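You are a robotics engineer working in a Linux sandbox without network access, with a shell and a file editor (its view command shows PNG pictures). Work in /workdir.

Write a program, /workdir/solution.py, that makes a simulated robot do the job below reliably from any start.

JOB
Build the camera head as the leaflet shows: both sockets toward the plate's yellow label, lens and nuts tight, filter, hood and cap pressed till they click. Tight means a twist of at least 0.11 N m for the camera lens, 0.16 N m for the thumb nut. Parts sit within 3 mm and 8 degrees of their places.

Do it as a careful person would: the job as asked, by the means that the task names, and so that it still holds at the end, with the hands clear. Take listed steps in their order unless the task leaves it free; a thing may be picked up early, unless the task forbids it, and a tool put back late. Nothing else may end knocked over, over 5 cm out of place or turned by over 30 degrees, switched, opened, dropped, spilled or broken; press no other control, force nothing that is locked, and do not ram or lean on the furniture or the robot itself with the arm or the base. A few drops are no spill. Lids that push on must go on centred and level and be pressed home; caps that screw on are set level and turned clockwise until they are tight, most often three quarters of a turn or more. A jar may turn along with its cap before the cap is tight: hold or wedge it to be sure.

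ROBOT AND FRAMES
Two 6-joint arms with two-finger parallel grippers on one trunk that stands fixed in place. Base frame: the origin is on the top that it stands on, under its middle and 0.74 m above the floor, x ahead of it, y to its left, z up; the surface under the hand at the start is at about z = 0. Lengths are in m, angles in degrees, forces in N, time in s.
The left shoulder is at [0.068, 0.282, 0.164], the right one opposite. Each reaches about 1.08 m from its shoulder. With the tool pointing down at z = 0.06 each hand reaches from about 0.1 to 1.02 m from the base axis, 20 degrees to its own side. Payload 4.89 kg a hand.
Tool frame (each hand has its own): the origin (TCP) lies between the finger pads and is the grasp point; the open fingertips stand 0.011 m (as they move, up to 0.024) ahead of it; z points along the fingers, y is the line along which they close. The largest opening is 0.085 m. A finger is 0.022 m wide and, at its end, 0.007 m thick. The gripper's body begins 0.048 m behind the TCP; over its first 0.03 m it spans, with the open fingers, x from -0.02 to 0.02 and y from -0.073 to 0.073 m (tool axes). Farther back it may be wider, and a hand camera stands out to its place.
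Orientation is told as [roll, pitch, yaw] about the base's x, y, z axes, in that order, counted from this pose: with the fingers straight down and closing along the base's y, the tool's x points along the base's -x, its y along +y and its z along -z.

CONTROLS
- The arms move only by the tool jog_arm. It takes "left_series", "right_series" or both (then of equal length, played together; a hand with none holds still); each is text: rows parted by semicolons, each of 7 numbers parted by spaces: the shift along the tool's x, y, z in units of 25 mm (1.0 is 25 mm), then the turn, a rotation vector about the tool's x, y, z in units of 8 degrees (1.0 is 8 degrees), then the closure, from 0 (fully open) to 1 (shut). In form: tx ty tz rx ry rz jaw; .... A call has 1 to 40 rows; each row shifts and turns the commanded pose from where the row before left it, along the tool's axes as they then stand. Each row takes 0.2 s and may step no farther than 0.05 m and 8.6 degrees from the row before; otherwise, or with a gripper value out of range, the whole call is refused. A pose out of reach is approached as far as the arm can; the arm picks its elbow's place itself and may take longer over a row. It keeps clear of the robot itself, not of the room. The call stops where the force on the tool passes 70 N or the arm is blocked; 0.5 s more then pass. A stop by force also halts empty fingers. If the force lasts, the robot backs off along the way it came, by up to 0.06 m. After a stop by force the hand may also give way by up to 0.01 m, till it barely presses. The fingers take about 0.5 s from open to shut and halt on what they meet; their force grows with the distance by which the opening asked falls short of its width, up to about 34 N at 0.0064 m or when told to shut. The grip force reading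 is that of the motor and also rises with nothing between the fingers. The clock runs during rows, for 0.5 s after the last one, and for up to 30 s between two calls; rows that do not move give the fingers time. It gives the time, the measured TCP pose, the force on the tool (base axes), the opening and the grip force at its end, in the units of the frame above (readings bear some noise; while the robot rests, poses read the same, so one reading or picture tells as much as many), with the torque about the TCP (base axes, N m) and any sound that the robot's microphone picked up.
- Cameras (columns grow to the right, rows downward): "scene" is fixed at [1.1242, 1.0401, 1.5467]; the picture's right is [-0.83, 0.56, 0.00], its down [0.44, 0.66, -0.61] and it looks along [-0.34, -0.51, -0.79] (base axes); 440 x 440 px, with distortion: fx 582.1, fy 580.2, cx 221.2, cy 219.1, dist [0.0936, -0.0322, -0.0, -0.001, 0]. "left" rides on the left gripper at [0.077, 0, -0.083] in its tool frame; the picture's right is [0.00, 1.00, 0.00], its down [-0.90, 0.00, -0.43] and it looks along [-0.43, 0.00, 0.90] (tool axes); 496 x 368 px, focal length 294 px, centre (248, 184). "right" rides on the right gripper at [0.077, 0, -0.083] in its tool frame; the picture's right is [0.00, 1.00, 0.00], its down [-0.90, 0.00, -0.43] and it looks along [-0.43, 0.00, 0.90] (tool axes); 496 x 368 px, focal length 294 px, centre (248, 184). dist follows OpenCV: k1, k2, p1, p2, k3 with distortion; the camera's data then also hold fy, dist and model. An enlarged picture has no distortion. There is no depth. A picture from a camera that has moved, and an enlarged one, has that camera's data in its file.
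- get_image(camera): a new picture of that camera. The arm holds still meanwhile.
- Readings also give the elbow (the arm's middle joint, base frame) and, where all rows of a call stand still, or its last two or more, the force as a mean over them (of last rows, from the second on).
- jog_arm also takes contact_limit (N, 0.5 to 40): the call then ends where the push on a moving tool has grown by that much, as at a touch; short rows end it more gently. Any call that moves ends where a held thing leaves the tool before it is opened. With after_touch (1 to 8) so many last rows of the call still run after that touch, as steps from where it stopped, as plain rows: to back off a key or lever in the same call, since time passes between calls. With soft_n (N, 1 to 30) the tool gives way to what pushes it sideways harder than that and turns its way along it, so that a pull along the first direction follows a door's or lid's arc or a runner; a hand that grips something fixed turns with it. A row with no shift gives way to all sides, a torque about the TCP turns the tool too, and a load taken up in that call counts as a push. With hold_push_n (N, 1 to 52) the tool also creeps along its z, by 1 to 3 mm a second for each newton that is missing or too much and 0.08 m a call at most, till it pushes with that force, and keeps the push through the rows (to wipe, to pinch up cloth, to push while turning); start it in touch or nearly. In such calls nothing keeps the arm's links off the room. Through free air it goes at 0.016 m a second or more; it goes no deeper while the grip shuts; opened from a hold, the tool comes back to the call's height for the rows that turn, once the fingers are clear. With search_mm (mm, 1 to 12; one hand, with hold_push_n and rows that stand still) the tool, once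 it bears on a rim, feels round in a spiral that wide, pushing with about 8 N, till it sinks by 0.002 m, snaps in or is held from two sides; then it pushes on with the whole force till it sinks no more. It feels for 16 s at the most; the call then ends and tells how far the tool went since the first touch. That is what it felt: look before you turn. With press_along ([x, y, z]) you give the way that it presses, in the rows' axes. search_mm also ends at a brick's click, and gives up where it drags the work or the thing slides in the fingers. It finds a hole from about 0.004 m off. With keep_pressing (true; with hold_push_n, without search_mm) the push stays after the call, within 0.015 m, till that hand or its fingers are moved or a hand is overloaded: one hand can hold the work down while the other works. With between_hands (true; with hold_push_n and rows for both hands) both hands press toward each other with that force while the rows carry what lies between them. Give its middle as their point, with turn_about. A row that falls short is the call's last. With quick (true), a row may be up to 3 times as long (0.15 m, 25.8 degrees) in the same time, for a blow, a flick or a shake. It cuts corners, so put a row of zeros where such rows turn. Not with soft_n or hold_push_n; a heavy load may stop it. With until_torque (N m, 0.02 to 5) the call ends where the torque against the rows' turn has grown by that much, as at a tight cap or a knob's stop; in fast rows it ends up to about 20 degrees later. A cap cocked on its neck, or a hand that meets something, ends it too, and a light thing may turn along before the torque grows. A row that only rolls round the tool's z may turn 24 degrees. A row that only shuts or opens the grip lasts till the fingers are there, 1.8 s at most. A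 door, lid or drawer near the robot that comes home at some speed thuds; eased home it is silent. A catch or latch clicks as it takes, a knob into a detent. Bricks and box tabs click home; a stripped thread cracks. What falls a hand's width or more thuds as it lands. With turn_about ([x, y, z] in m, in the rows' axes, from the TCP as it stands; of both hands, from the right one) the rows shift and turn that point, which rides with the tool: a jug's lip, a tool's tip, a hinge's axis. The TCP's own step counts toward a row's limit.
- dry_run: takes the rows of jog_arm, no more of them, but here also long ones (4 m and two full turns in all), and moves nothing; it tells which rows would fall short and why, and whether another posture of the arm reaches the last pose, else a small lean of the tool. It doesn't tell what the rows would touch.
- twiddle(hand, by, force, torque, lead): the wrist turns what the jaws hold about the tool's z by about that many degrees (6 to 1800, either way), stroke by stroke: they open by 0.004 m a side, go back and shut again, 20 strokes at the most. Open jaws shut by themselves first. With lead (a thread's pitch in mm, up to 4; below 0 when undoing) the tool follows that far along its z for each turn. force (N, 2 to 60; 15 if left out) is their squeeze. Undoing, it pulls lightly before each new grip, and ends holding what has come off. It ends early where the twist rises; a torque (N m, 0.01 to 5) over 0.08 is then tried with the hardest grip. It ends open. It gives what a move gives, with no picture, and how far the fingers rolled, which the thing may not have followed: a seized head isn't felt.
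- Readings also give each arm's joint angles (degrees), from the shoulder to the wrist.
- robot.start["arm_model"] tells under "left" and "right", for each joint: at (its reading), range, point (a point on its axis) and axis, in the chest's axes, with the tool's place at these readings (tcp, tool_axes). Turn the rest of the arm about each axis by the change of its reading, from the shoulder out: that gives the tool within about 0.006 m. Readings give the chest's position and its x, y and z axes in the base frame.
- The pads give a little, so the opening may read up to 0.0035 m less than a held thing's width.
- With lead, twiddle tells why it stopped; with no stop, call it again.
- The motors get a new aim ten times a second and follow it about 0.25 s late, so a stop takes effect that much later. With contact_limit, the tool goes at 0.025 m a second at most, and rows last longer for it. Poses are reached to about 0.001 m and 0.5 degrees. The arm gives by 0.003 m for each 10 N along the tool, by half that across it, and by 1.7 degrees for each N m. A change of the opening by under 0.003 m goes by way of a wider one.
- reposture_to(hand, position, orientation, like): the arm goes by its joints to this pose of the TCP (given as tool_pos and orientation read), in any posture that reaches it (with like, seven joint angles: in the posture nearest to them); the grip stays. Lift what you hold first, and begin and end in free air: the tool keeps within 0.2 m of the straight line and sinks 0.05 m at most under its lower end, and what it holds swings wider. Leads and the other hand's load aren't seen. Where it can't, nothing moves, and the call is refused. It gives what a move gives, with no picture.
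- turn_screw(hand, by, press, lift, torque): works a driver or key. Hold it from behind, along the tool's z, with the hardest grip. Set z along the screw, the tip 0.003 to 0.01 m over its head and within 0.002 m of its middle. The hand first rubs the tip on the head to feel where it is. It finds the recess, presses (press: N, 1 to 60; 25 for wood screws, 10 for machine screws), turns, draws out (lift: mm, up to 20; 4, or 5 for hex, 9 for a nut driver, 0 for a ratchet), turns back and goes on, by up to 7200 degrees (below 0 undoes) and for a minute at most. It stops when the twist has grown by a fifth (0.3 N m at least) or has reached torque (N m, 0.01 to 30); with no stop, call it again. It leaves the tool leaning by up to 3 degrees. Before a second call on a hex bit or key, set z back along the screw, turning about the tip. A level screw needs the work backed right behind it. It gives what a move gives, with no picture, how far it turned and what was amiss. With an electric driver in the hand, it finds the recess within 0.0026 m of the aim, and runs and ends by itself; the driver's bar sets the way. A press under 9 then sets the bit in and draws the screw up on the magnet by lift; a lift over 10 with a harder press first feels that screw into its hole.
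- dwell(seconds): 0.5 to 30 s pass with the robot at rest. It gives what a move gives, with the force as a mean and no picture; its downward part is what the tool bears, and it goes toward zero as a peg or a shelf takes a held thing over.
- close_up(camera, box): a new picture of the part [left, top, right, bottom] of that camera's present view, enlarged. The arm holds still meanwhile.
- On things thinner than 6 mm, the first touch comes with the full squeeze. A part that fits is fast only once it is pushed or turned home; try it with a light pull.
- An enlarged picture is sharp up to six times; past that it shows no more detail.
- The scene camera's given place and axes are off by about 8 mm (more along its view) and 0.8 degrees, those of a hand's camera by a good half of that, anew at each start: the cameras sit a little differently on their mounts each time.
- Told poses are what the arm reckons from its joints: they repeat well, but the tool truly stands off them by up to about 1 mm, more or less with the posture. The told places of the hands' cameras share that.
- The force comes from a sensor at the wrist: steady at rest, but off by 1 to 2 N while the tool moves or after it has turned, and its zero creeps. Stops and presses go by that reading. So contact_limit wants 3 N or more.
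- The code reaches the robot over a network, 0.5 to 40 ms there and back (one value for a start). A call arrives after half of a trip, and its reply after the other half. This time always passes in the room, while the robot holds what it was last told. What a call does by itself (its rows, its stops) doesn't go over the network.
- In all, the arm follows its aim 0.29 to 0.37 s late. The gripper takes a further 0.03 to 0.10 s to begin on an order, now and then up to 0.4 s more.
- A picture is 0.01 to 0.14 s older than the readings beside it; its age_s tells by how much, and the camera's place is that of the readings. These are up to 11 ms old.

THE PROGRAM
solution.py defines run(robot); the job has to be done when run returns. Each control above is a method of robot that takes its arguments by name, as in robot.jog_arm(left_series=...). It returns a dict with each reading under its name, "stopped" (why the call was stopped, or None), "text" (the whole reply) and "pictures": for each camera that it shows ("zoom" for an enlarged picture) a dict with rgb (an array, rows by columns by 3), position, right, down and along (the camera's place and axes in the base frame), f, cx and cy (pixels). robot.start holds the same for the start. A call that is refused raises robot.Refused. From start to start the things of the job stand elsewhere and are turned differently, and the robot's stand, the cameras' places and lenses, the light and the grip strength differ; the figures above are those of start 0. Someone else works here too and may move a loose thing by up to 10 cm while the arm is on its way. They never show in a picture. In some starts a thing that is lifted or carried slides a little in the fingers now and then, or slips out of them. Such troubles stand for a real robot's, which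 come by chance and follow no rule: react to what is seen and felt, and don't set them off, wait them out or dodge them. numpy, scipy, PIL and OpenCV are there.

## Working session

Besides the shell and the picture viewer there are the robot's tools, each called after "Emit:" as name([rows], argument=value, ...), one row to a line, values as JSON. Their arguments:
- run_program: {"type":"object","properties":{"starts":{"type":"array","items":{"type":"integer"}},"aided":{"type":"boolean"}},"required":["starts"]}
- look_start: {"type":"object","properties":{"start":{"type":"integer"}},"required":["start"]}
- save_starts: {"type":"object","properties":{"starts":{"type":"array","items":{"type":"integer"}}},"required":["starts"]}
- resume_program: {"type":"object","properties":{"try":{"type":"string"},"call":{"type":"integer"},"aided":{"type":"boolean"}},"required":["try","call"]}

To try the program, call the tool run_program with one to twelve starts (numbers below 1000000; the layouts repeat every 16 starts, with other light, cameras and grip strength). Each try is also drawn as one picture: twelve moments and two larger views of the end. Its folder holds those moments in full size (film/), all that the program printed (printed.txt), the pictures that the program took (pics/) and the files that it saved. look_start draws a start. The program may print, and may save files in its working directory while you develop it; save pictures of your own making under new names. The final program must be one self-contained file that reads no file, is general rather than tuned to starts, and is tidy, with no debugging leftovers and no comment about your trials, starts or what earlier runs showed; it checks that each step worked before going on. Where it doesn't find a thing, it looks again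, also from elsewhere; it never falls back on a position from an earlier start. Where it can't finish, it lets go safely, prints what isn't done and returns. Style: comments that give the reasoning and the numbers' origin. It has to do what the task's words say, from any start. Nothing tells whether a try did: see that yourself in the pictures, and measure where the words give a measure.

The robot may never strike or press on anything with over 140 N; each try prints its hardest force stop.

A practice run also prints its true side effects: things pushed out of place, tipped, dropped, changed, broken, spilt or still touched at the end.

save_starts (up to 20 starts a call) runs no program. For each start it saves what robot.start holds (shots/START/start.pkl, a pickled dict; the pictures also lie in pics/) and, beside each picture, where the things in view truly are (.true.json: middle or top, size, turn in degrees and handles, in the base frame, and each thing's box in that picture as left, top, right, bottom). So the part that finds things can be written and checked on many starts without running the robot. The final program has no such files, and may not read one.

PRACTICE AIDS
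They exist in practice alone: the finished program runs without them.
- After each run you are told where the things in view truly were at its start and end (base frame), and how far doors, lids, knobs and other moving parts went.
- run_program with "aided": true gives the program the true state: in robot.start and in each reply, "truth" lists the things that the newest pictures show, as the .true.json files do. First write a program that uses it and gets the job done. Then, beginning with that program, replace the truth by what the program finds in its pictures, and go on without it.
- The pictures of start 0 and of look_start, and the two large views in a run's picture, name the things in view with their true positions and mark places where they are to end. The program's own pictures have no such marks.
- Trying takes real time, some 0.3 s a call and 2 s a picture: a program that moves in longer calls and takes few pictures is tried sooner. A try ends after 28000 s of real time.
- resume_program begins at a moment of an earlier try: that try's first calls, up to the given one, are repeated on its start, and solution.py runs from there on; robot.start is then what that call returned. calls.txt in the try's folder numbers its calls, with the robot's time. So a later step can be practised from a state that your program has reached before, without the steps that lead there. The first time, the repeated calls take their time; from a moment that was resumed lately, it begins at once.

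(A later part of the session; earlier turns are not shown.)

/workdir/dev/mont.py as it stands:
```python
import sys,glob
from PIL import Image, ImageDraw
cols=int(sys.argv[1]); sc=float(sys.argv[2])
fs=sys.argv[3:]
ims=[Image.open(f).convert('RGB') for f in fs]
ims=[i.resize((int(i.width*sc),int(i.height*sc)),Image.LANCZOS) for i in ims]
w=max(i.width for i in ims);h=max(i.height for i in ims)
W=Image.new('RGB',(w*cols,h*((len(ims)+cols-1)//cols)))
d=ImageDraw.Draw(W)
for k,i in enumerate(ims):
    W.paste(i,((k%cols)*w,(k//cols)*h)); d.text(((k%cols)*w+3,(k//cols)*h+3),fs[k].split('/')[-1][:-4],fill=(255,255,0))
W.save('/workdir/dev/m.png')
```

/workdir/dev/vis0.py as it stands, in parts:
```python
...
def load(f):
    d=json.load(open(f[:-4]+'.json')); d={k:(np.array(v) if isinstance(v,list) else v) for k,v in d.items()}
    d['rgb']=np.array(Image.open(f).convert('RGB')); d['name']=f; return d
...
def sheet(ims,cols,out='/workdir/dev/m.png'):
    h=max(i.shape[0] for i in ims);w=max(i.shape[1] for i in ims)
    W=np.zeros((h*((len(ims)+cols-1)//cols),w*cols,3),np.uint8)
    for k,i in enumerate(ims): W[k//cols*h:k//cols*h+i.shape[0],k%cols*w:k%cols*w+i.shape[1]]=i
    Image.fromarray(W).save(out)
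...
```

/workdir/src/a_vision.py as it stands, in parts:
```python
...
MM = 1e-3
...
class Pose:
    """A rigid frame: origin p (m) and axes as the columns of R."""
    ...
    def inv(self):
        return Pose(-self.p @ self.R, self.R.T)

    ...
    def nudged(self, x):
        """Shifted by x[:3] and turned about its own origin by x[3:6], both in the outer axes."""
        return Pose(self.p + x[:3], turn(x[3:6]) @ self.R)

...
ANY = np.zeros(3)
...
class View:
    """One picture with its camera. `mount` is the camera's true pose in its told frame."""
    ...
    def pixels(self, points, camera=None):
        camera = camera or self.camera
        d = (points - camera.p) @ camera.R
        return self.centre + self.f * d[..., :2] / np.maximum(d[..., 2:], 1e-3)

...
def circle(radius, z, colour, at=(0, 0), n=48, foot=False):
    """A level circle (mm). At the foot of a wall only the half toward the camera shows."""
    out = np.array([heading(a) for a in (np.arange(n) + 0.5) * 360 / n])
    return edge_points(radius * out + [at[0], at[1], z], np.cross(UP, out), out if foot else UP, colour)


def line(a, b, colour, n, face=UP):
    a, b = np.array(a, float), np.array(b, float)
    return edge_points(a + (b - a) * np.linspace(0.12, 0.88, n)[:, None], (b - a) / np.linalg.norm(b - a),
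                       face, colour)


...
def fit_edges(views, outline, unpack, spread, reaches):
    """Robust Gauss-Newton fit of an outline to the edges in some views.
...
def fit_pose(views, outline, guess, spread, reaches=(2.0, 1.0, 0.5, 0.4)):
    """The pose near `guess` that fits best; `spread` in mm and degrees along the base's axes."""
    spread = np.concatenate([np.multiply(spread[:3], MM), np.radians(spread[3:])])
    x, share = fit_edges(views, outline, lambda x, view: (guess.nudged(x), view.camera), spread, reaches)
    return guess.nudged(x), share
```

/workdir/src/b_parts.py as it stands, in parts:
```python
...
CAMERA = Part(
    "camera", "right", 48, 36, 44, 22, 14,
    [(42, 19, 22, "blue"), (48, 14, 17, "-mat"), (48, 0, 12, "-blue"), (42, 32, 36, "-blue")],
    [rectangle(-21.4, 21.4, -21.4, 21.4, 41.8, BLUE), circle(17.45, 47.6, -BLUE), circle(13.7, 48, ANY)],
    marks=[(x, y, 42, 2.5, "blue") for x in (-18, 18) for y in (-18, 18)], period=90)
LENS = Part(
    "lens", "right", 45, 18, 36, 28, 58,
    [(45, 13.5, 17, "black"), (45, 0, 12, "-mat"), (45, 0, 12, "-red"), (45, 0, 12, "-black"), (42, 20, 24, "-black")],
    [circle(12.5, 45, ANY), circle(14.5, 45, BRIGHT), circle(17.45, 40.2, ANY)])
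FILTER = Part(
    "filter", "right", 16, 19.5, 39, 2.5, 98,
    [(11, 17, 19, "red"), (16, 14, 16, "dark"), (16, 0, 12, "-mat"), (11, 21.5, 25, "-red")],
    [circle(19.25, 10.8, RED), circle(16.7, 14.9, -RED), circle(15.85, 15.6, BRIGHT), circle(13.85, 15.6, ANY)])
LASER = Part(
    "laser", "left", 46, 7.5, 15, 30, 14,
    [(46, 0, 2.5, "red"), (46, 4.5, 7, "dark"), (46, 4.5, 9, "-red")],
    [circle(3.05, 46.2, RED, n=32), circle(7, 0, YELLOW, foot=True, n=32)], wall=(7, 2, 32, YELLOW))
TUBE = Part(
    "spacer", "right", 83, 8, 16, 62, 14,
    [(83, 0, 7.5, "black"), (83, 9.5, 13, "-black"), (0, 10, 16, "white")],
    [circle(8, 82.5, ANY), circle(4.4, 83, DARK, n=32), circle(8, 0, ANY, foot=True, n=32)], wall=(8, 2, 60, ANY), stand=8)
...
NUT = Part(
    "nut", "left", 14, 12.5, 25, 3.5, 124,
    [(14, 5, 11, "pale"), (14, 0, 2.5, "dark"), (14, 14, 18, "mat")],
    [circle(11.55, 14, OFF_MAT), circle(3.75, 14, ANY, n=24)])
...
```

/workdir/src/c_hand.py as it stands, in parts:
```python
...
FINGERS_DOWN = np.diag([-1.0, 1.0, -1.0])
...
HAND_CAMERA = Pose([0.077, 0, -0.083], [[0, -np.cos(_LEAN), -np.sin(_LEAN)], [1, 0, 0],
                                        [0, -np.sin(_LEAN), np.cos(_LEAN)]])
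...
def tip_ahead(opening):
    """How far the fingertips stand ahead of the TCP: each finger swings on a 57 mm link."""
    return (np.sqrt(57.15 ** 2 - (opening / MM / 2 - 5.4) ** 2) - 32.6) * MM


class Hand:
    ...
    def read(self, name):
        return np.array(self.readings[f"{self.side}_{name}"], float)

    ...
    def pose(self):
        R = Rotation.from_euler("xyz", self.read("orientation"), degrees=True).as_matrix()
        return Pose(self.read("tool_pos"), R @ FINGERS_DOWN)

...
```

Emit:
resume_program(try="runs/008_start14", call=55, aided=true)

```text
start 14: the program ran to its end; ended at 351 s after 119 calls; force stops 0; side effects: ch nut0 is still touched; picture: runs/009_start14/film.png
truly, at the start (base frame, m): head plate middle [0.512, 0.097, 0.065], turned 81.0 degrees; inspection camera middle [0.484, -0.042, 0.024], turned 99.0 degrees; line laser middle [0.57, 0.227, 0.023], turned 114.0 degrees; line laser middle [0.516, 0.238, 0.023], turned 60.0 degrees; spacer tube middle [0.4, -0.225, 0.05], turned 90.0 degrees; spacer tube middle [0.4, -0.17, 0.05], turned 90.0 degrees; spacer tube middle [0.4, -0.115, 0.05], turned 90.0 degrees; ring light middle [0.413, 0.318, 0.009], turned 91.0 degrees; diffuser ring middle [0.41, 0.508, 0.005], turned 108.0 degrees; camera lens middle [0.493, -0.128, 0.023], turned 101.0 degrees; lens filter middle [0.477, -0.227, 0.008], turned 91.0 degrees; lens hood middle [0.632, -0.233, 0.016], turned 115.0 degrees; lens cap middle [0.604, -0.127, 0.006], turned 71.0 degrees; thumb nut middle [0.539, 0.4, 0.007], turned 60.0 degrees; thumb nut middle [0.65, 0.322, 0.007], turned 93.0 degrees; thumb nut middle [0.587, 0.35, 0.007], turned 91.0 degrees
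truly, at the end (base frame, m): head plate middle [0.512, 0.097, 0.065], turned 81.0 degrees; inspection camera middle [0.519, 0.096, 0.038], turned 81.0 degrees; line laser middle [0.49, 0.156, 0.037], turned 45.0 degrees; line laser middle [0.472, 0.049, 0.037], turned 131.0 degrees; spacer tube middle [0.552, 0.145, 0.056], turned 50.0 degrees; spacer tube middle [0.45, 0.108, 0.056], turned 81.0 degrees; spacer tube middle [0.534, 0.038, 0.056], turned 21.0 degrees; ring light middle [0.513, 0.096, 0.106], turned 81.0 degrees; diffuser ring middle [0.502, 0.099, 0.135], turned 77.0 degrees; camera lens middle [0.512, 0.097, 0.081], turned 71.0 degrees; lens filter middle [0.512, 0.097, 0.106], turned 82.0 degrees; lens hood middle [0.632, -0.233, 0.016], turned 115.0 degrees; lens cap middle [0.604, -0.127, 0.006], turned 71.0 degrees; thumb nut middle [0.552, 0.146, 0.147], turned 141.0 degrees; thumb nut middle [0.65, 0.322, 0.007], turned 93.0 degrees; thumb nut middle [0.587, 0.35, 0.007], turned 91.0 degrees
.07, 0.14, -0.03] w=21.1 g=21.7 
   inhand diffuser [ 0.62  0.99 -0.63] [-0.1  -0.29  0.43] 0.74 held [  0.32 -41.47  25.63]
[98] lift: t=327.5 p=[387.1, 539.6, 190.3] o=[0.2, -0.3, 47.9] F=[1.1, 1.4, -1.1] M=[-0.16, 0.15, -0.04] w=21.1 g=21.4 
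   weight [1.4, 1.2, -1.2] [-0.14  0.18 -0.06]
   inhand diffuser [ 0.84  0.82 -0.5 ] [-0.11 -0.34  0.56] 0.7 held [  0.32 -41.47  25.63]
   truth [([0.409, 0.508, 0.169], 108.0, 0, [0.164, 0.174])]
   inhand diffuser [-1.04 -0.46 -1.02] [ 1.12 -0.5  -1.85] 0.38 held [ -0.82 -41.17  26.13]
[103] over: t=332.9 p=[497.7, 136.3, 168.2] o=[-0.2, 0.2, 20.2] F=[0.2, 0.0, -0.9] M=[0.03, 0.04, 0.01] w=20.8 g=21.8 
   aim [497.3 136.3 141.1]
[105] lower: t=335.3 p=[497.9, 136.8, 156.4] o=[-0.4, 0.1, 20.3] F=[-0.2, 0.5, 0.5] M=[-0.09, -0.08, -0.01] w=20.8 g=21.8 stopped in row 9 (left hand): the force on the tool changed by as much as was asked; the commanded pose now lies on the row's line, as far along as the tool got
   foot over seat [ 0.62  0.53 15.27]
   truth [([0.502, 0.099, 0.135], 77.0, 0, [0.131, 0.14])]
[107] open: t=337.2 p=[497.9, 136.8, 156.4] o=[-0.4, 0.1, 19.8] F=[-0.3, 0.1, 0.1] M=[-0.03, -0.04, -0.01] w=25.1 g=0.1 
   truth [([0.502, 0.099, 0.135], 77.0, 0, [0.131, 0.14])]
nut search 0.99 fit [ 5.3922e+02  4.0184e+02 -5.0000e-02] -0.0 0.96 moved [ 0.3  0.3 -0. ]
[112] down: t=343.4 p=[539.3, 401.5, 27.6] o=[-0.2, -0.1, -0.1] F=[-0.6, -0.8, 0.5] M=[0.11, -0.08, 0.02] w=39.3 g=0.0 
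[113] shut: t=345.0 p=[539.2, 401.5, 27.4] o=[-0.2, -0.1, -0.1] F=[-0.4, -1.0, 0.4] M=[0.13, -0.03, 0.01] w=25.1 g=22.2 
   inhand nut [-0.06  0.95  0.78] [2.28 0.45 0.  ] 0.74 held [2.000e-02 4.300e-01 2.745e+01]
[115] lift: t=346.9 p=[538.9, 401.7, 189.5] o=[0.2, 0.1, -0.1] F=[-0.6, -0.5, -0.2] M=[0.07, -0.08, 0.0] w=24.8 g=22.0 
   inhand nut [-1.06  0.18 -3.11] [ 0.32  0.89 -0.  ] 0.57 held [2.000e-02 4.300e-01 2.745e+01]
[117] over: t=350.1 p=[552.8, 146.4, 173.4] o=[0.1, 0.2, 80.8] F=[1.3, 2.8, 4.8] M=[-0.24, 0.24, -0.08] w=24.8 g=21.9 
   aim [552.6 146.5 158.4]
[119] lower: t=351.2 p=[552.8, 146.2, 173.5] o=[0.1, 0.2, 80.8] F=[0.2, 0.5, 1.2] M=[-0.04, 0.03, 0.0] w=24.8 g=22.1 stopped in row 3 (left hand): the force on the tool changed by as much as was asked; the commanded pose now lies on the row's line, as far along as the tool got
   foot over seat [ 0.19 -0.28 15.05]
   truth [([0.552, 0.146, 0.147], 141.0, 2, [0.139, 0.155]), ([0.65, 0.322, 0.007], 93.0, 0, [0.0, 0.014]), ([0.587, 0.35, 0.007], 91.0, 0, [0.0, 0.014])]
```

```bash
cd /workdir; cat $(ls -d runs/* | tail -1)/printed.txt | sed 's/stopped in row \([0-9]*\) .*as far along as the tool got/TOUCH \1/' | cut -c1-260
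```

```text
laser search 1.0 fit [5.6916e+02 2.2788e+02 3.0000e-02] -0.0 0.57 moved [-0.3 -0.   0. ]
[8] down: t=188.1 p=[569.5, 227.7, 54.6] o=[-0.2, -0.2, -0.3] F=[0.4, 0.0, 0.3] M=[-0.01, 0.07, 0.01] w=27.7 g=0.0 
[9] shut: t=189.7 p=[569.5, 227.7, 54.6] o=[-0.2, -0.2, -0.3] F=[0.2, -0.1, 0.6] M=[0.0, 0.06, 0.02] w=14.9 g=21.8 
   inhand laser [-0.3   0.71  1.04] [-0.21 -0.53 -0.  ] 0.7 held [ 0.53  0.37 54.57]
[11] lift: t=191.4 p=[568.8, 227.9, 189.7] o=[0.1, -0.1, 0.2] F=[0.3, 0.1, -0.2] M=[-0.03, 0.04, -0.01] w=14.9 g=21.6 
   inhand laser [-1.23 -0.77  1.1 ] [-0.37 -0.2   0.  ] 0.75 held [ 0.53  0.37 54.57]
[13] over: t=194.8 p=[489.8, 156.0, 99.1] o=[-0.2, -0.3, -69.4] F=[-1.8, -2.1, 0.2] M=[0.28, -0.23, 0.1] w=14.9 g=22.2 
   aim [489.9 156.2  68.6]
[15] lower: t=199.1 p=[490.2, 155.8, 68.6] o=[0.0, 0.5, -69.4] F=[0.3, 0.1, 0.1] M=[0.06, -0.05, -0.02] w=14.9 g=21.5 TOUCH 17
   foot over seat [ 0.32 -0.43  0.03]
[16] open: t=200.5 p=[489.6, 156.7, 68.5] o=[0.0, 0.5, -69.4] F=[0.1, -0.5, -0.5] M=[0.08, 0.04, 0.0] w=24.8 g=0.1 
laser search 1.0 fit [5.1624e+02 2.3941e+02 3.0000e-02] 0.0 0.62 moved [0.2 0.4 0. ]
[20] down: t=207.1 p=[516.1, 239.0, 54.7] o=[0.1, 0.1, -20.0] F=[1.3, 1.4, -0.3] M=[-0.19, 0.16, -0.04] w=26.7 g=0.1 
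[21] shut: t=208.7 p=[516.1, 239.0, 54.8] o=[0.1, 0.1, -20.0] F=[0.9, 1.4, 0.1] M=[-0.17, 0.11, -0.06] w=14.9 g=21.7 
   inhand laser [-0.45  0.51  1.29] [-0.1 -0.6 -0. ] 0.73 held [-0.08  0.34 54.77]
[23] lift: t=210.4 p=[515.6, 239.2, 189.8] o=[0.1, -0.1, -20.0] F=[1.5, 0.9, -1.0] M=[-0.11, 0.2, -0.08] w=14.9 g=22.0 
   inhand laser [0.74 0.41 1.5 ] [-0.11 -0.52 -0.  ] 0.73 held [-0.08  0.34 54.77]
[25] over: t=213.8 p=[472.4, 48.9, 97.7] o=[0.0, -0.1, 50.5] F=[3.4, 3.9, -0.4] M=[-0.51, 0.43, -0.15] w=14.9 g=21.8 
   aim [472.4  48.9  68.8]
[27] lower: t=217.9 p=[472.2, 48.2, 68.5] o=[0.0, -0.1, 50.5] F=[0.2, -0.4, 0.0] M=[0.05, 0.01, 0.01] w=14.9 g=22.0 TOUCH 16
   foot over seat [-0.17 -0.73 -0.27]
[28] open: t=219.3 p=[472.2, 48.2, 68.5] o=[0.0, -0.1, 50.5] F=[-0.1, -0.6, -0.1] M=[0.09, -0.01, 0.01] w=24.8 g=0.0 
   truth [([0.49, 0.156, 0.037], 45.0, 0, [0.014, 0.06]), ([0.472, 0.049, 0.037], 131.0, 0, [0.014, 0.06])]
spacer search 0.82 fit [ 400.07 -223.94    7.95] -0.0 0.95 moved [-0.   0.1 -0. ]
[34] down: t=229.3 p=[400.7, -223.9, 95.0] o=[-0.2, -0.2, 89.9] F=[5.0, 4.3, 2.6] M=[-0.55, 0.69, 0.15] w=28.1 g=0.0 
[35] shut: t=231.0 p=[400.6, -223.9, 94.9] o=[-0.1, -0.3, 89.9] F=[4.4, 4.1, 3.1] M=[-0.52, 0.68, 0.15] w=15.8 g=22.2 
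   inhand spacer [ 0.51  0.17 -0.25] [ 0.04 -0.15  0.  ] 0.87 held [ 0.5   0.68 86.94]
[37] lift: t=232.7 p=[400.5, -223.9, 240.2] o=[0.0, 0.1, 89.9] F=[4.6, 3.8, 2.2] M=[-0.48, 0.66, 0.12] w=15.8 g=22.3 
   inhand spacer [-0.11 -0.04 -0.49] [-0.03  0.02  0.  ] 0.76 held [ 0.5   0.68 86.94]
[39] over: t=236.5 p=[551.5, 147.1, 229.2] o=[0.0, 0.2, 50.8] F=[3.0, 2.4, 1.6] M=[-0.31, 0.41, 0.1] w=15.8 g=21.5 
   aim [553.  146.5 217.9]
[41] lower: t=239.6 p=[552.6, 146.4, 206.2] o=[0.0, -0.3, 50.8] F=[-0.6, -0.1, -0.2] M=[0.01, -0.08, 0.01] w=15.8 g=21.7 
   foot over seat [ -0.42  -0.09 -11.74]
[42] slide: t=244.3 p=[553.0, 146.6, 105.1] o=[0.0, 0.2, 50.3] F=[0.6, 0.2, -0.6] M=[-0.01, 0.06, -0.01] w=15.8 g=22.0 
[43] lower: t=246.0 p=[552.9, 146.6, 100.7] o=[0.0, 0.2, 50.3] F=[0.1, -0.2, 1.1] M=[0.05, -0.01, 0.01] w=15.8 g=21.4 TOUCH 4
   foot over seat [-0.12  0.11 -0.24]
[44] open: t=247.4 p=[552.9, 146.5, 100.7] o=[0.0, -0.3, 50.3] F=[-0.2, 0.0, 0.2] M=[0.0, -0.02, 0.0] w=26.1 g=0.0 
spacer search 0.81 fit [ 400.   -169.11    7.93] -0.0 0.85 moved [-0.1 -0.1 -0.1]
[48] down: t=253.9 p=[400.7, -169.4, 94.7] o=[-0.2, 0.2, 0.1] F=[-2.6, -2.0, -1.6] M=[0.24, -0.35, -0.06] w=28.1 g=0.1 
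[49] shut: t=255.5 p=[400.6, -169.4, 94.8] o=[0.2, -0.1, 0.1] F=[-2.2, -2.3, -1.2] M=[0.29, -0.34, -0.06] w=15.8 g=22.2 
   inhand spacer [ 0.65  0.71 -2.  ] [ 0.05  0.82 -0.  ] 0.68 held [ 7.500e-01 -1.000e-02  8.687e+01]
[51] lift: t=257.2 p=[399.1, -168.6, 239.3] o=[-0.1, 0.1, 0.1] F=[-2.1, -2.3, -1.9] M=[0.3, -0.28, -0.09] w=15.8 g=21.1 
   inhand spacer [ 0.42  0.79 -0.23] [ 0.03 -0.06 -0.  ] 0.7 held [ 7.500e-01 -1.000e-02  8.687e+01]
[53] over: t=260.2 p=[451.7, 107.6, 228.9] o=[-0.1, -0.3, -9.3] F=[-2.8, -3.0, -1.6] M=[0.4, -0.39, -0.09] w=15.8 g=21.6 
   aim [450.8 108.1 217.9]
[55] lower: t=263.3 p=[451.3, 107.9, 206.6] o=[0.1, 0.1, -9.8] F=[-0.4, -0.1, -1.0] M=[-0.03, -0.04, 0.01] w=15.8 g=21.9 
   foot over seat [  0.54  -0.18 -11.27]
[56] slide: t=268.0 p=[450.3, 107.7, 104.9] o=[0.1, 0.1, -9.3] F=[0.6, -0.2, -0.5] M=[-0.04, 0.02, -0.01] w=15.8 g=22.0 
[57] lower: t=269.6 p=[450.9, 107.6, 100.8] o=[0.1, 0.1, -9.3] F=[-0.1, -0.3, 0.3] M=[-0.06, 0.01, 0.01] w=15.8 g=22.1 TOUCH 4
   foot over seat [ 0.14 -0.48 -0.07]
[58] open: t=271.0 p=[450.9, 107.6, 100.8] o=[0.1, 0.1, -9.3] F=[0.0, -0.3, 0.2] M=[0.04, 0.0, 0.01] w=26.1 g=0.0 
spacer search 0.8 fit [ 399.78 -114.18    7.94] 0.0 0.87 moved [-0.3 -0.2 -0.1]
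[62] down: t=276.7 p=[400.0, -113.7, 94.7] o=[-0.3, 0.1, -0.1] F=[0.4, 0.5, 0.7] M=[-0.07, 0.06, 0.01] w=28.1 g=0.0 
[63] shut: t=278.4 p=[400.1, -113.8, 94.9] o=[-0.3, 0.0, -0.1] F=[0.8, 0.0, 1.0] M=[-0.12, 0.09, 0.01] w=15.8 g=21.7 
   inhand spacer [ 0.58  0.51 -0.49] [-0.47  0.14  0.  ] 0.71 held [3.200e-01 8.000e-02 8.696e+01]
[65] lift: t=280.0 p=[398.8, -114.5, 239.7] o=[0.2, 0.0, -0.1] F=[0.3, 0.4, -0.3] M=[-0.06, 0.06, 0.0] w=15.8 g=21.8 
   inhand spacer [-0.01  0.11 -0.49] [-0.45 -0.02 -0.  ] 0.77 held [3.200e-01 8.000e-02 8.696e+01]
[67] over: t=282.9 p=[534.6, 39.2, 229.9] o=[0.1, 0.1, -69.2] F=[-2.5, -2.3, -1.5] M=[0.3, -0.34, -0.08] w=15.8 g=22.0 
   aim [534.3  38.6 218. ]
[69] lower: t=285.9 p=[534.3, 38.5, 205.7] o=[0.1, 0.0, -69.6] F=[-0.4, -0.5, -0.2] M=[0.09, -0.06, 0.02] w=15.8 g=22.4 
   foot over seat [ -0.04  -0.06 -12.26]
[70] slide: t=290.6 p=[534.6, 38.8, 104.3] o=[0.0, 0.0, -69.1] F=[0.7, 0.0, -0.3] M=[-0.03, 0.12, -0.01] w=15.8 g=21.6 
[71] lower: t=292.2 p=[534.2, 38.3, 100.9] o=[0.1, 0.0, -69.6] F=[-0.5, -0.1, 0.6] M=[0.04, -0.07, 0.0] w=15.8 g=21.5 TOUCH 3
   foot over seat [-0.14 -0.26 -0.06]
[72] open: t=293.6 p=[534.3, 38.3, 100.9] o=[-0.3, -0.2, -69.6] F=[0.0, -0.1, -0.4] M=[0.01, -0.01, -0.01] w=26.1 g=0.0 
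   truth [([0.552, 0.145, 0.056], 50.0, 0, [0.014, 0.097]), ([0.45, 0.108, 0.056], 81.0, 0, [0.014, 0.097]), ([0.534, 0.038, 0.056], 21.0, 0, [0.014, 0.097])]
ring light search 0.95 fit [ 4.1171e+02  3.1938e+02 -1.3000e-01] 1.31 0.81 moved [-0.1  0.3 -0.1]
[78] down: t=302.2 p=[390.1, 355.1, 35.6] o=[0.1, 0.1, 31.4] F=[-0.4, -0.7, -0.3] M=[0.08, -0.06, 0.01] w=34.0 g=0.1 
[79] shut: t=303.8 p=[390.2, 355.2, 35.8] o=[0.2, 0.1, 31.4] F=[-0.5, -0.3, 0.5] M=[0.22, -0.04, 0.06] w=21.1 g=21.7 
   inhand ring light [-0.06  1.05 -0.42] [-0.01  0.24  0.16] 0.71 held [  0.24 -41.9   35.79]
[81] lift: t=305.7 p=[388.9, 356.1, 189.1] o=[0.0, 0.1, 31.4] F=[-0.4, -0.8, -3.0] M=[0.19, 0.02, 0.02] w=21.1 g=21.8 
   weight [-0.3, -0.4, -2.8] [0.13 0.03 0.  ]
   inhand ring light [-0.23  1.07 -0.28] [0.01 0.22 0.15] 0.72 held [  0.24 -41.9   35.79]
   truth [([0.411, 0.32, 0.163], 91.0, 0, [0.153, 0.172])]
   inhand ring light [-0.12 -0.06 -0.39] [ 0.01 -0.01  0.  ] 0.7 held [ -0.1  -40.86  36.07]
[86] over: t=310.1 p=[497.2, 135.3, 178.7] o=[-0.3, 0.0, 20.3] F=[-1.1, -0.8, -2.1] M=[0.19, -0.1, 0.04] w=21.1 g=21.7 
   aim [497.8 136.1 133.1]
[88] lower: t=315.7 p=[497.4, 135.6, 132.8] o=[-0.1, -0.1, 20.6] F=[0.8, 1.0, -2.5] M=[0.06, 0.05, 0.08] w=21.1 g=21.9 TOUCH 24
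   foot over seat [-0.36 -0.5  -0.27]
   truth [([0.513, 0.096, 0.106], 81.0, 0, [0.097, 0.115])]
[90] open: t=317.0 p=[496.9, 134.8, 132.9] o=[-0.1, -0.1, 20.6] F=[0.4, 0.5, -0.5] M=[-0.08, 0.05, -0.01] w=24.8 g=0.0 
   truth [([0.513, 0.096, 0.106], 81.0, 0, [0.097, 0.115])]
diffuser search 0.91 fit [ 4.1850e+02  5.1213e+02 -2.1000e-01] 17.96 0.88 moved [-0.3 -0.1 -0.2]
[95] down: t=324.0 p=[387.9, 540.1, 25.1] o=[0.2, 0.0, 48.0] F=[1.3, 0.4, -0.8] M=[-0.04, 0.17, -0.03] w=34.0 g=0.1 
[96] shut: t=325.7 p=[387.8, 540.2, 25.2] o=[-0.3, 0.0, 48.0] F=[0.8, 0.8, -0.2] M=[-0.07, 0.14, -0.03] w=21.1 g=21.7 
   inhand diffuser [ 0.62  0.99 -0.63] [-0.1  -0.29  0.43] 0.74 held [  0.32 -41.47  25.63]
[98] lift: t=327.5 p=[387.1, 539.6, 190.3] o=[0.2, -0.3, 47.9] F=[1.1, 1.4, -1.1] M=[-0.16, 0.15, -0.04] w=21.1 g=21.4 
   weight [1.4, 1.2, -1.2] [-0.14  0.18 -0.06]
   inhand diffuser [ 0.84  0.82 -0.5 ] [-0.11 -0.34  0.56] 0.7 held [  0.32 -41.47  25.63]
   truth [([0.409, 0.508, 0.169], 108.0, 0, [0.164, 0.174])]
   inhand diffuser [-1.04 -0.46 -1.02] [ 1.12 -0.5  -1.85] 0.38 held [ -0.82 -41.17  26.13]
[103] over: t=332.9 p=[497.7, 136.3, 168.2] o=[-0.2, 0.2, 20.2] F=[0.2, 0.0, -0.9] M=[0.03, 0.04, 0.01] w=20.8 g=21.8 
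   aim [497.3 136.3 141.1]
[105] lower: t=335.3 p=[497.9, 136.8, 156.4] o=[-0.4, 0.1, 20.3] F=[-0.2, 0.5, 0.5] M=[-0.09, -0.08, -0.01] w=20.8 g=21.8 TOUCH 9
   foot over seat [ 0.62  0.53 15.27]
   truth [([0.502, 0.099, 0.135], 77.0, 0, [0.131, 0.14])]
[107] open: t=337.2 p=[497.9, 136.8, 156.4] o=[-0.4, 0.1, 19.8] F=[-0.3, 0.1, 0.1] M=[-0.03, -0.04, -0.01] w=25.1 g=0.1 
   truth [([0.502, 0.099, 0.135], 77.0, 0, [0.131, 0.14])]
nut search 0.99 fit [ 5.3922e+02  4.0184e+02 -5.0000e-02] -0.0 0.96 moved [ 0.3  0.3 -0. ]
[112] down: t=343.4 p=[539.3, 401.5, 27.6] o=[-0.2, -0.1, -0.1] F=[-0.6, -0.8, 0.5] M=[0.11, -0.08, 0.02] w=39.3 g=0.0 
[113] shut: t=345.0 p=[539.2, 401.5, 27.4] o=[-0.2, -0.1, -0.1] F=[-0.4, -1.0, 0.4] M=[0.13, -0.03, 0.01] w=25.1 g=22.2 
   inhand nut [-0.06  0.95  0.78] [2.28 0.45 0.  ] 0.74 held [2.000e-02 4.300e-01 2.745e+01]
[115] lift: t=346.9 p=[538.9, 401.7, 189.5] o=[0.2, 0.1, -0.1] F=[-0.6, -0.5, -0.2] M=[0.07, -0.08, 0.0] w=24.8 g=22.0 
   inhand nut [-1.06  0.18 -3.11] [ 0.32  0.89 -0.  ] 0.57 held [2.000e-02 4.300e-01 2.745e+01]
[117] over: t=350.1 p=[552.8, 146.4, 173.4] o=[0.1, 0.2, 80.8] F=[1.3, 2.8, 4.8] M=[-0.24, 0.24, -0.08] w=24.8 g=21.9 
   aim [552.6 146.5 158.4]
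[119] lower: t=351.2 p=[552.8, 146.2, 173.5] o=[0.1, 0.2, 80.8] F=[0.2, 0.5, 1.2] M=[-0.04, 0.03, 0.0] w=24.8 g=22.1 TOUCH 3
   foot over seat [ 0.19 -0.28 15.05]
   truth [([0.552, 0.146, 0.147], 141.0, 2, [0.139, 0.155]), ([0.65, 0.322, 0.007], 93.0, 0, [0.0, 0.014]), ([0.587, 0.35, 0.007], 91.0, 0, [0.0, 0.014])]
```

```bash
cd /workdir; ls runs/009_start14/pics | grep png | tr '\n' ' '; cat > dev/geo5.py <<'E'
import sys,json,glob;sys.path.insert(0,'dev')
exec(open('src/a_vision.py').read()+open('src/b_parts.py').read()+open('src/c_hand.py').read())
from vis0 import load,sheet
def mk(c): return Pose().nudged(np.array(c)*[MM,MM,MM,.017453,.017453,.017453])
ML=mk([-1.39,3.24,3.26,.088,.149,-.004]);MR=mk([-2.69,.78,12.38,-.363,-.187,.251])
def pads(w,t=6.4,L=37.5,x=11):
    tip=tip_ahead(w*MM)/MM;o=[]
    for s in(1,-1):
        y0,y1=sorted((s*w/2,s*(w/2+t)))
        c=np.array([[x,y0,tip-L],[x,y1,tip-L],[x,y1,tip],[x,y0,tip],[x,y0,tip-L]])
        for a,b,n in zip(c,c[1:],(4,14,4,14)): o.append(line(a,b,ANY if n==4 else ANY,n,face=np.array([1.,0,0])))
    return np.vstack(o)
def draw(v,pose,o,sc=2):
    im=cv2.resize(np.clip(v.image,0,255).astype(np.uint8),None,fx=sc,fy=sc,interpolation=cv2.INTER_CUBIC)
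    for u,w in (v.pixels(pose(o[:,:3]))+.5)*sc-.5:
        if 0<=u<im.shape[1]-1 and 0<=w<im.shape[0]-1: cv2.circle(im,(int(round(u*8)),int(round(w*8))),9,(255,0,255),-1,cv2.LINE_AA,3)
    return im
if __name__=='__main__':
  out=[]
  for f,M,w in [('runs/005_start14/pics/142_right.png',MR,85.1),('runs/005_start14/pics/145_right.png',MR,0),('runs/008_start14/pics/050_zoom.png',MR,38.9),('runs/008_start14/pics/009_zoom.png',MR,43.9),('runs/005_start14/pics/027_zoom.png',ML,85.1),('runs/005_start14/pics/000_left.png',ML,85.1)]:
    p=load(f);v=View(p,np.ones(3),M);T=v.told@HAND_CAMERA.inv()
    o=pads(w)
    x,sh=fit_edges([v],lambda e:o,lambda x,v:(T@Pose(x[:3]),v.camera),[2*MM]*3,(2,1,.5,.4))
    print(f,(x/MM).round(2),round(sh,2));out.append(draw(v,T@Pose(x[:3]),o,1.5))
  sheet(out[:4],2)
E
python3 dev/geo5.py
```

```text
067_zoom.png 069_right.png 071_left.png 073_zoom.png 077_zoom.png 080_zoom.png 081_zoom.png 087_zoom.png 090_zoom.png 094_zoom.png 095_zoom.png 099_scene.png 102_zoom.png 105_zoom.png 109_zoom.png 110_zoom.png 118_zoom.png 121_zoom.png 124_zoom.png 125_zoom.png 133_zoom.png 137_zoom.png 140_zoom.png 141_zoom.png 148_scene.png 151_zoom.png 154_zoom.png 157_zoom.png 158_scene.png 160_zoom.png 161_left.png 163_scene.png 166_scene.png 168_zoom.png 171_zoom.png 174_zoom.png 175_scene.png 177_zoom.png 178_left.png 180_scene.png 183_scene.png 185_zoom.png 188_zoom.png 191_zoom.png 192_zoom.png 194_scene.png runs/005_start14/pics/142_right.png [ 0.4   0.32 -0.03] 0.72
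runs/005_start14/pics/145_right.png [ 0.17 -0.36 -0.37] 0.72
runs/008_start14/pics/050_zoom.png [-0.28  0.35  0.45] 0.58
runs/008_start14/pics/009_zoom.png [ 0.17  0.33 -0.03] 0.65
runs/005_start14/pics/027_zoom.png [ 1.17  0.72 -3.76] 0.96
runs/005_start14/pics/000_left.png [0.29 0.08 1.14] 0.67
```

View /workdir/dev/m.png

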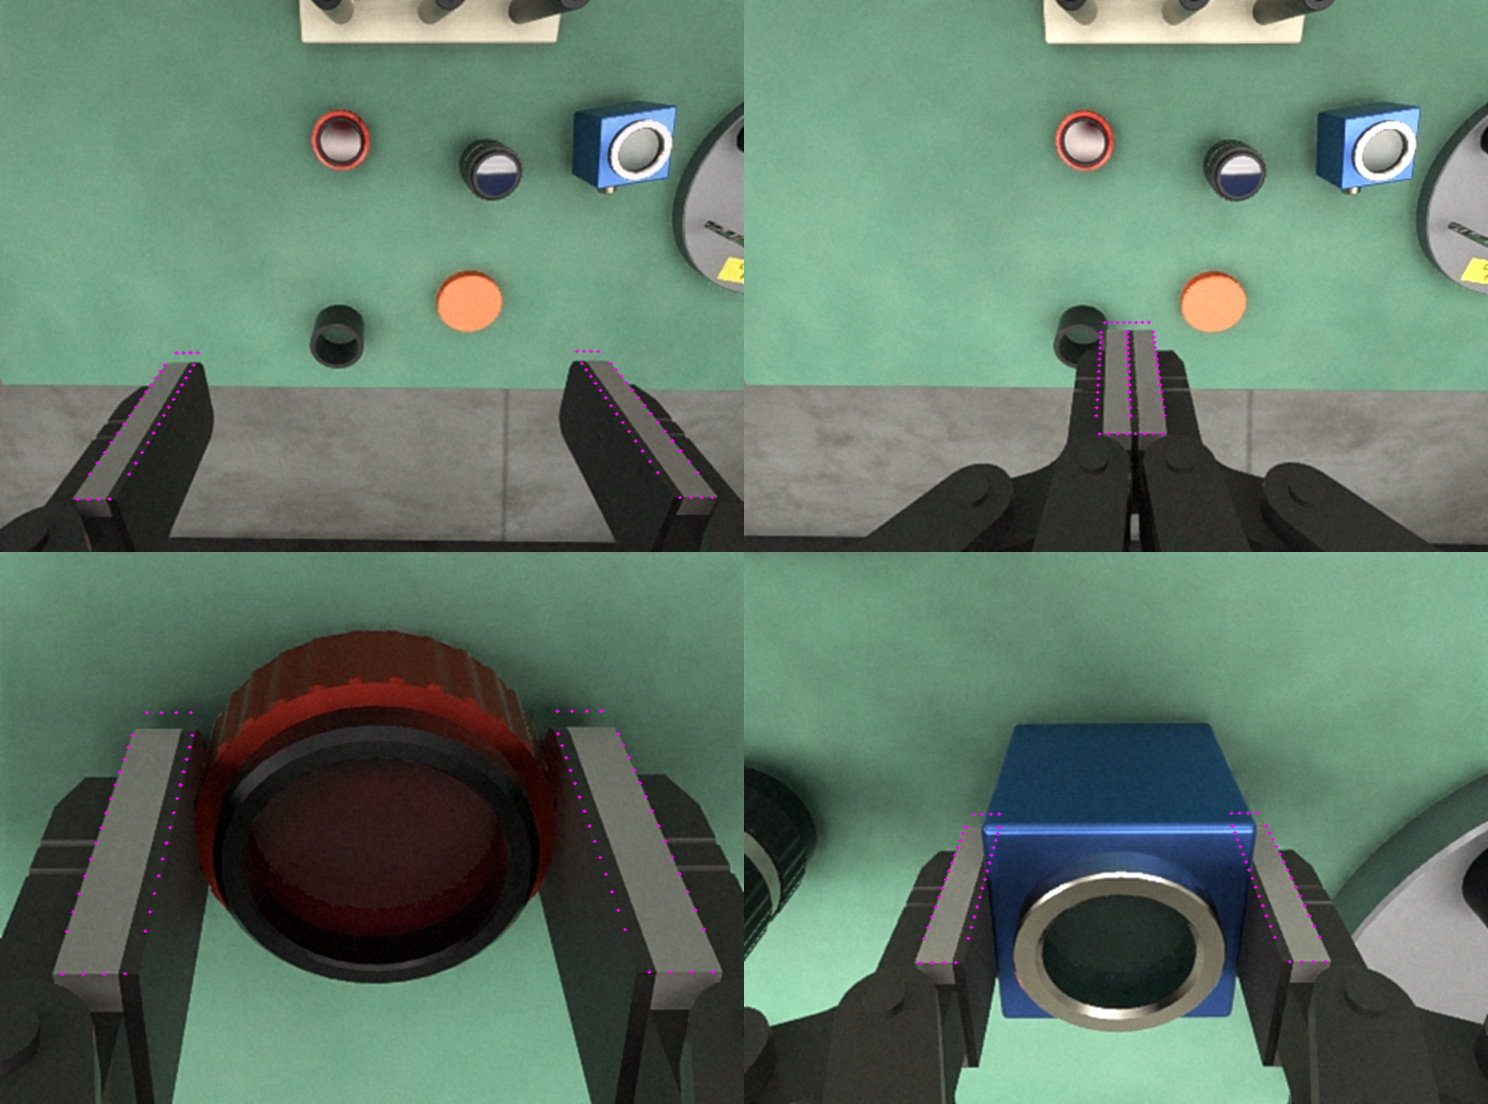

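```bash
cd /workdir; cat > dev/geo6.py <<'E'
exec(open('dev/geo5.py').read().split("if __name__")[0])
def strip(y0,y1,z0,z1,x=11):
    c=np.array([[x,y0,z0],[x,y1,z0],[x,y1,z1],[x,y0,z1],[x,y0,z0]])
    return np.vstack([line(a,b,ANY,n,face=np.array([1.,0,0])) for a,b,n in zip(c,c[1:],(5,16,5,16))])
R8='runs/008_start14/pics/';R9='runs/009_start14/pics/'
for f,M,w,part,z in [('runs/005_start14/pics/142_right.png',MR,85.1,None,0),('runs/005_start14/pics/145_right.png',MR,0,None,0),(R8+'050_zoom.png',MR,38.9,FILTER,25.4),(R8+'053_zoom.png',MR,38.9,FILTER,25.4),(R8+'009_zoom.png',MR,43.9,CAMERA,44.3),(R8+'013_zoom.png',MR,43.9,CAMERA,44.3),(R8+'025_zoom.png',MR,34.7,LENS,51.4),(R9+'105_zoom.png',MR,15.8,TUBE,87),(R9+'109_zoom.png',MR,15.8,TUBE,87),
   ('runs/005_start14/pics/000_left.png',ML,85.1,None,0),(R9+'071_left.png',ML,85.1,None,0),(R9+'077_zoom.png',ML,14.9,LASER,54.6),(R9+'080_zoom.png',ML,14.9,LASER,54.6),(R9+'188_zoom.png',ML,25,NUT,27.4),(R9+'161_left.png',ML,21.1,None,0)]:
    p=load(f);v=View(p,np.ones(3),M);T=v.told@HAND_CAMERA.inv()
    tip=tip_ahead(w*MM)/MM;res=[]
    for s in(1,-1):
        y0,y1=sorted((s*(w/2+1.3),s*(w/2+6.5)))
        o=strip(y0,y1,tip-37.5,tip-3.6)
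        x,sh=fit_edges([v],lambda e:o,lambda x,v:(T@Pose(x[:3]),v.camera),[2*MM,2*MM,.01*MM],(1.5,1,.5,.4))
        res.append(x/MM)
    s=''
    if part:
        g=T@Pose([0,0,z*MM],FINGERS_DOWN);q,sh2=fit_pose([v],part.outline,g,(2,2,.5,.3,.3,1));s=f'{part.name} {((T.inv()@q).p/MM).round(2)} {sh2:.2f}'
    print(f[-14:],w,'mid',((res[0]+res[1])/2).round(2),'half gap',((res[0]-res[1])/2)[1].round(2),round(sh,2),s)
E
python3 dev/geo6.py;  python3 dev/mont.py 4 0.9 $(for n in 077 080 102 109 124 154 160 161 171 174 177 178 185 188 191 192; do ls runs/009_start14/pics/$n*.png; done)
```

```text
/142_right.png 85.1 mid [0.35 0.29 0.  ] half gap 0.06 1.0 
/145_right.png 0 mid [-0.16  0.36  0.  ] half gap -0.64 1.0 
s/050_zoom.png 38.9 mid [0.21 0.32 0.  ] half gap -0.22 1.0 filter [ 0.51  0.33 25.13] 0.38
s/053_zoom.png 38.9 mid [0.19 0.33 0.  ] half gap -0.21 1.0 filter [ 0.66  0.31 25.4 ] 0.41
s/009_zoom.png 43.9 mid [0.1  0.33 0.  ] half gap -0.02 0.95 camera [-0.49  0.23 43.92] 0.76
s/013_zoom.png 43.9 mid [0.12 0.32 0.  ] half gap -0.01 0.9 camera [-0.4   0.29 43.84] 0.65
s/025_zoom.png 34.7 mid [0.13 0.32 0.  ] half gap 0.01 1.0 lens [-0.69  0.22 51.57] 0.33
s/105_zoom.png 15.8 mid [0.01 0.33 0.  ] half gap -0.14 0.98 spacer [ 1.16  0.22 86.6 ] 0.88
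s/109_zoom.png 15.8 mid [0.04 0.34 0.  ] half gap -0.15 1.0 spacer [ 1.09  0.37 86.68] 0.82
s/000_left.png 85.1 mid [ 0.27 -0.62  0.  ] half gap 0.03 0.83 
s/071_left.png 85.1 mid [ 0.26 -0.61  0.  ] half gap 0.03 0.81 
s/077_zoom.png 14.9 mid [ 0.68 -0.05  0.  ] half gap -0.41 0.88 laser [ 0.07  0.09 54.51] 0.72
s/080_zoom.png 14.9 mid [ 0.72 -0.08  0.  ] half gap -0.39 0.88 laser [1.900e-01 5.000e-02 5.445e+01] 0.72
s/188_zoom.png 25 mid [ 0.81 -0.05  0.  ] half gap -0.44 0.88 nut [-0.85 -0.2  27.23] 0.61
s/161_left.png 21.1 mid [ 0.72 -0.06  0.  ] half gap -0.05 1.0 
```

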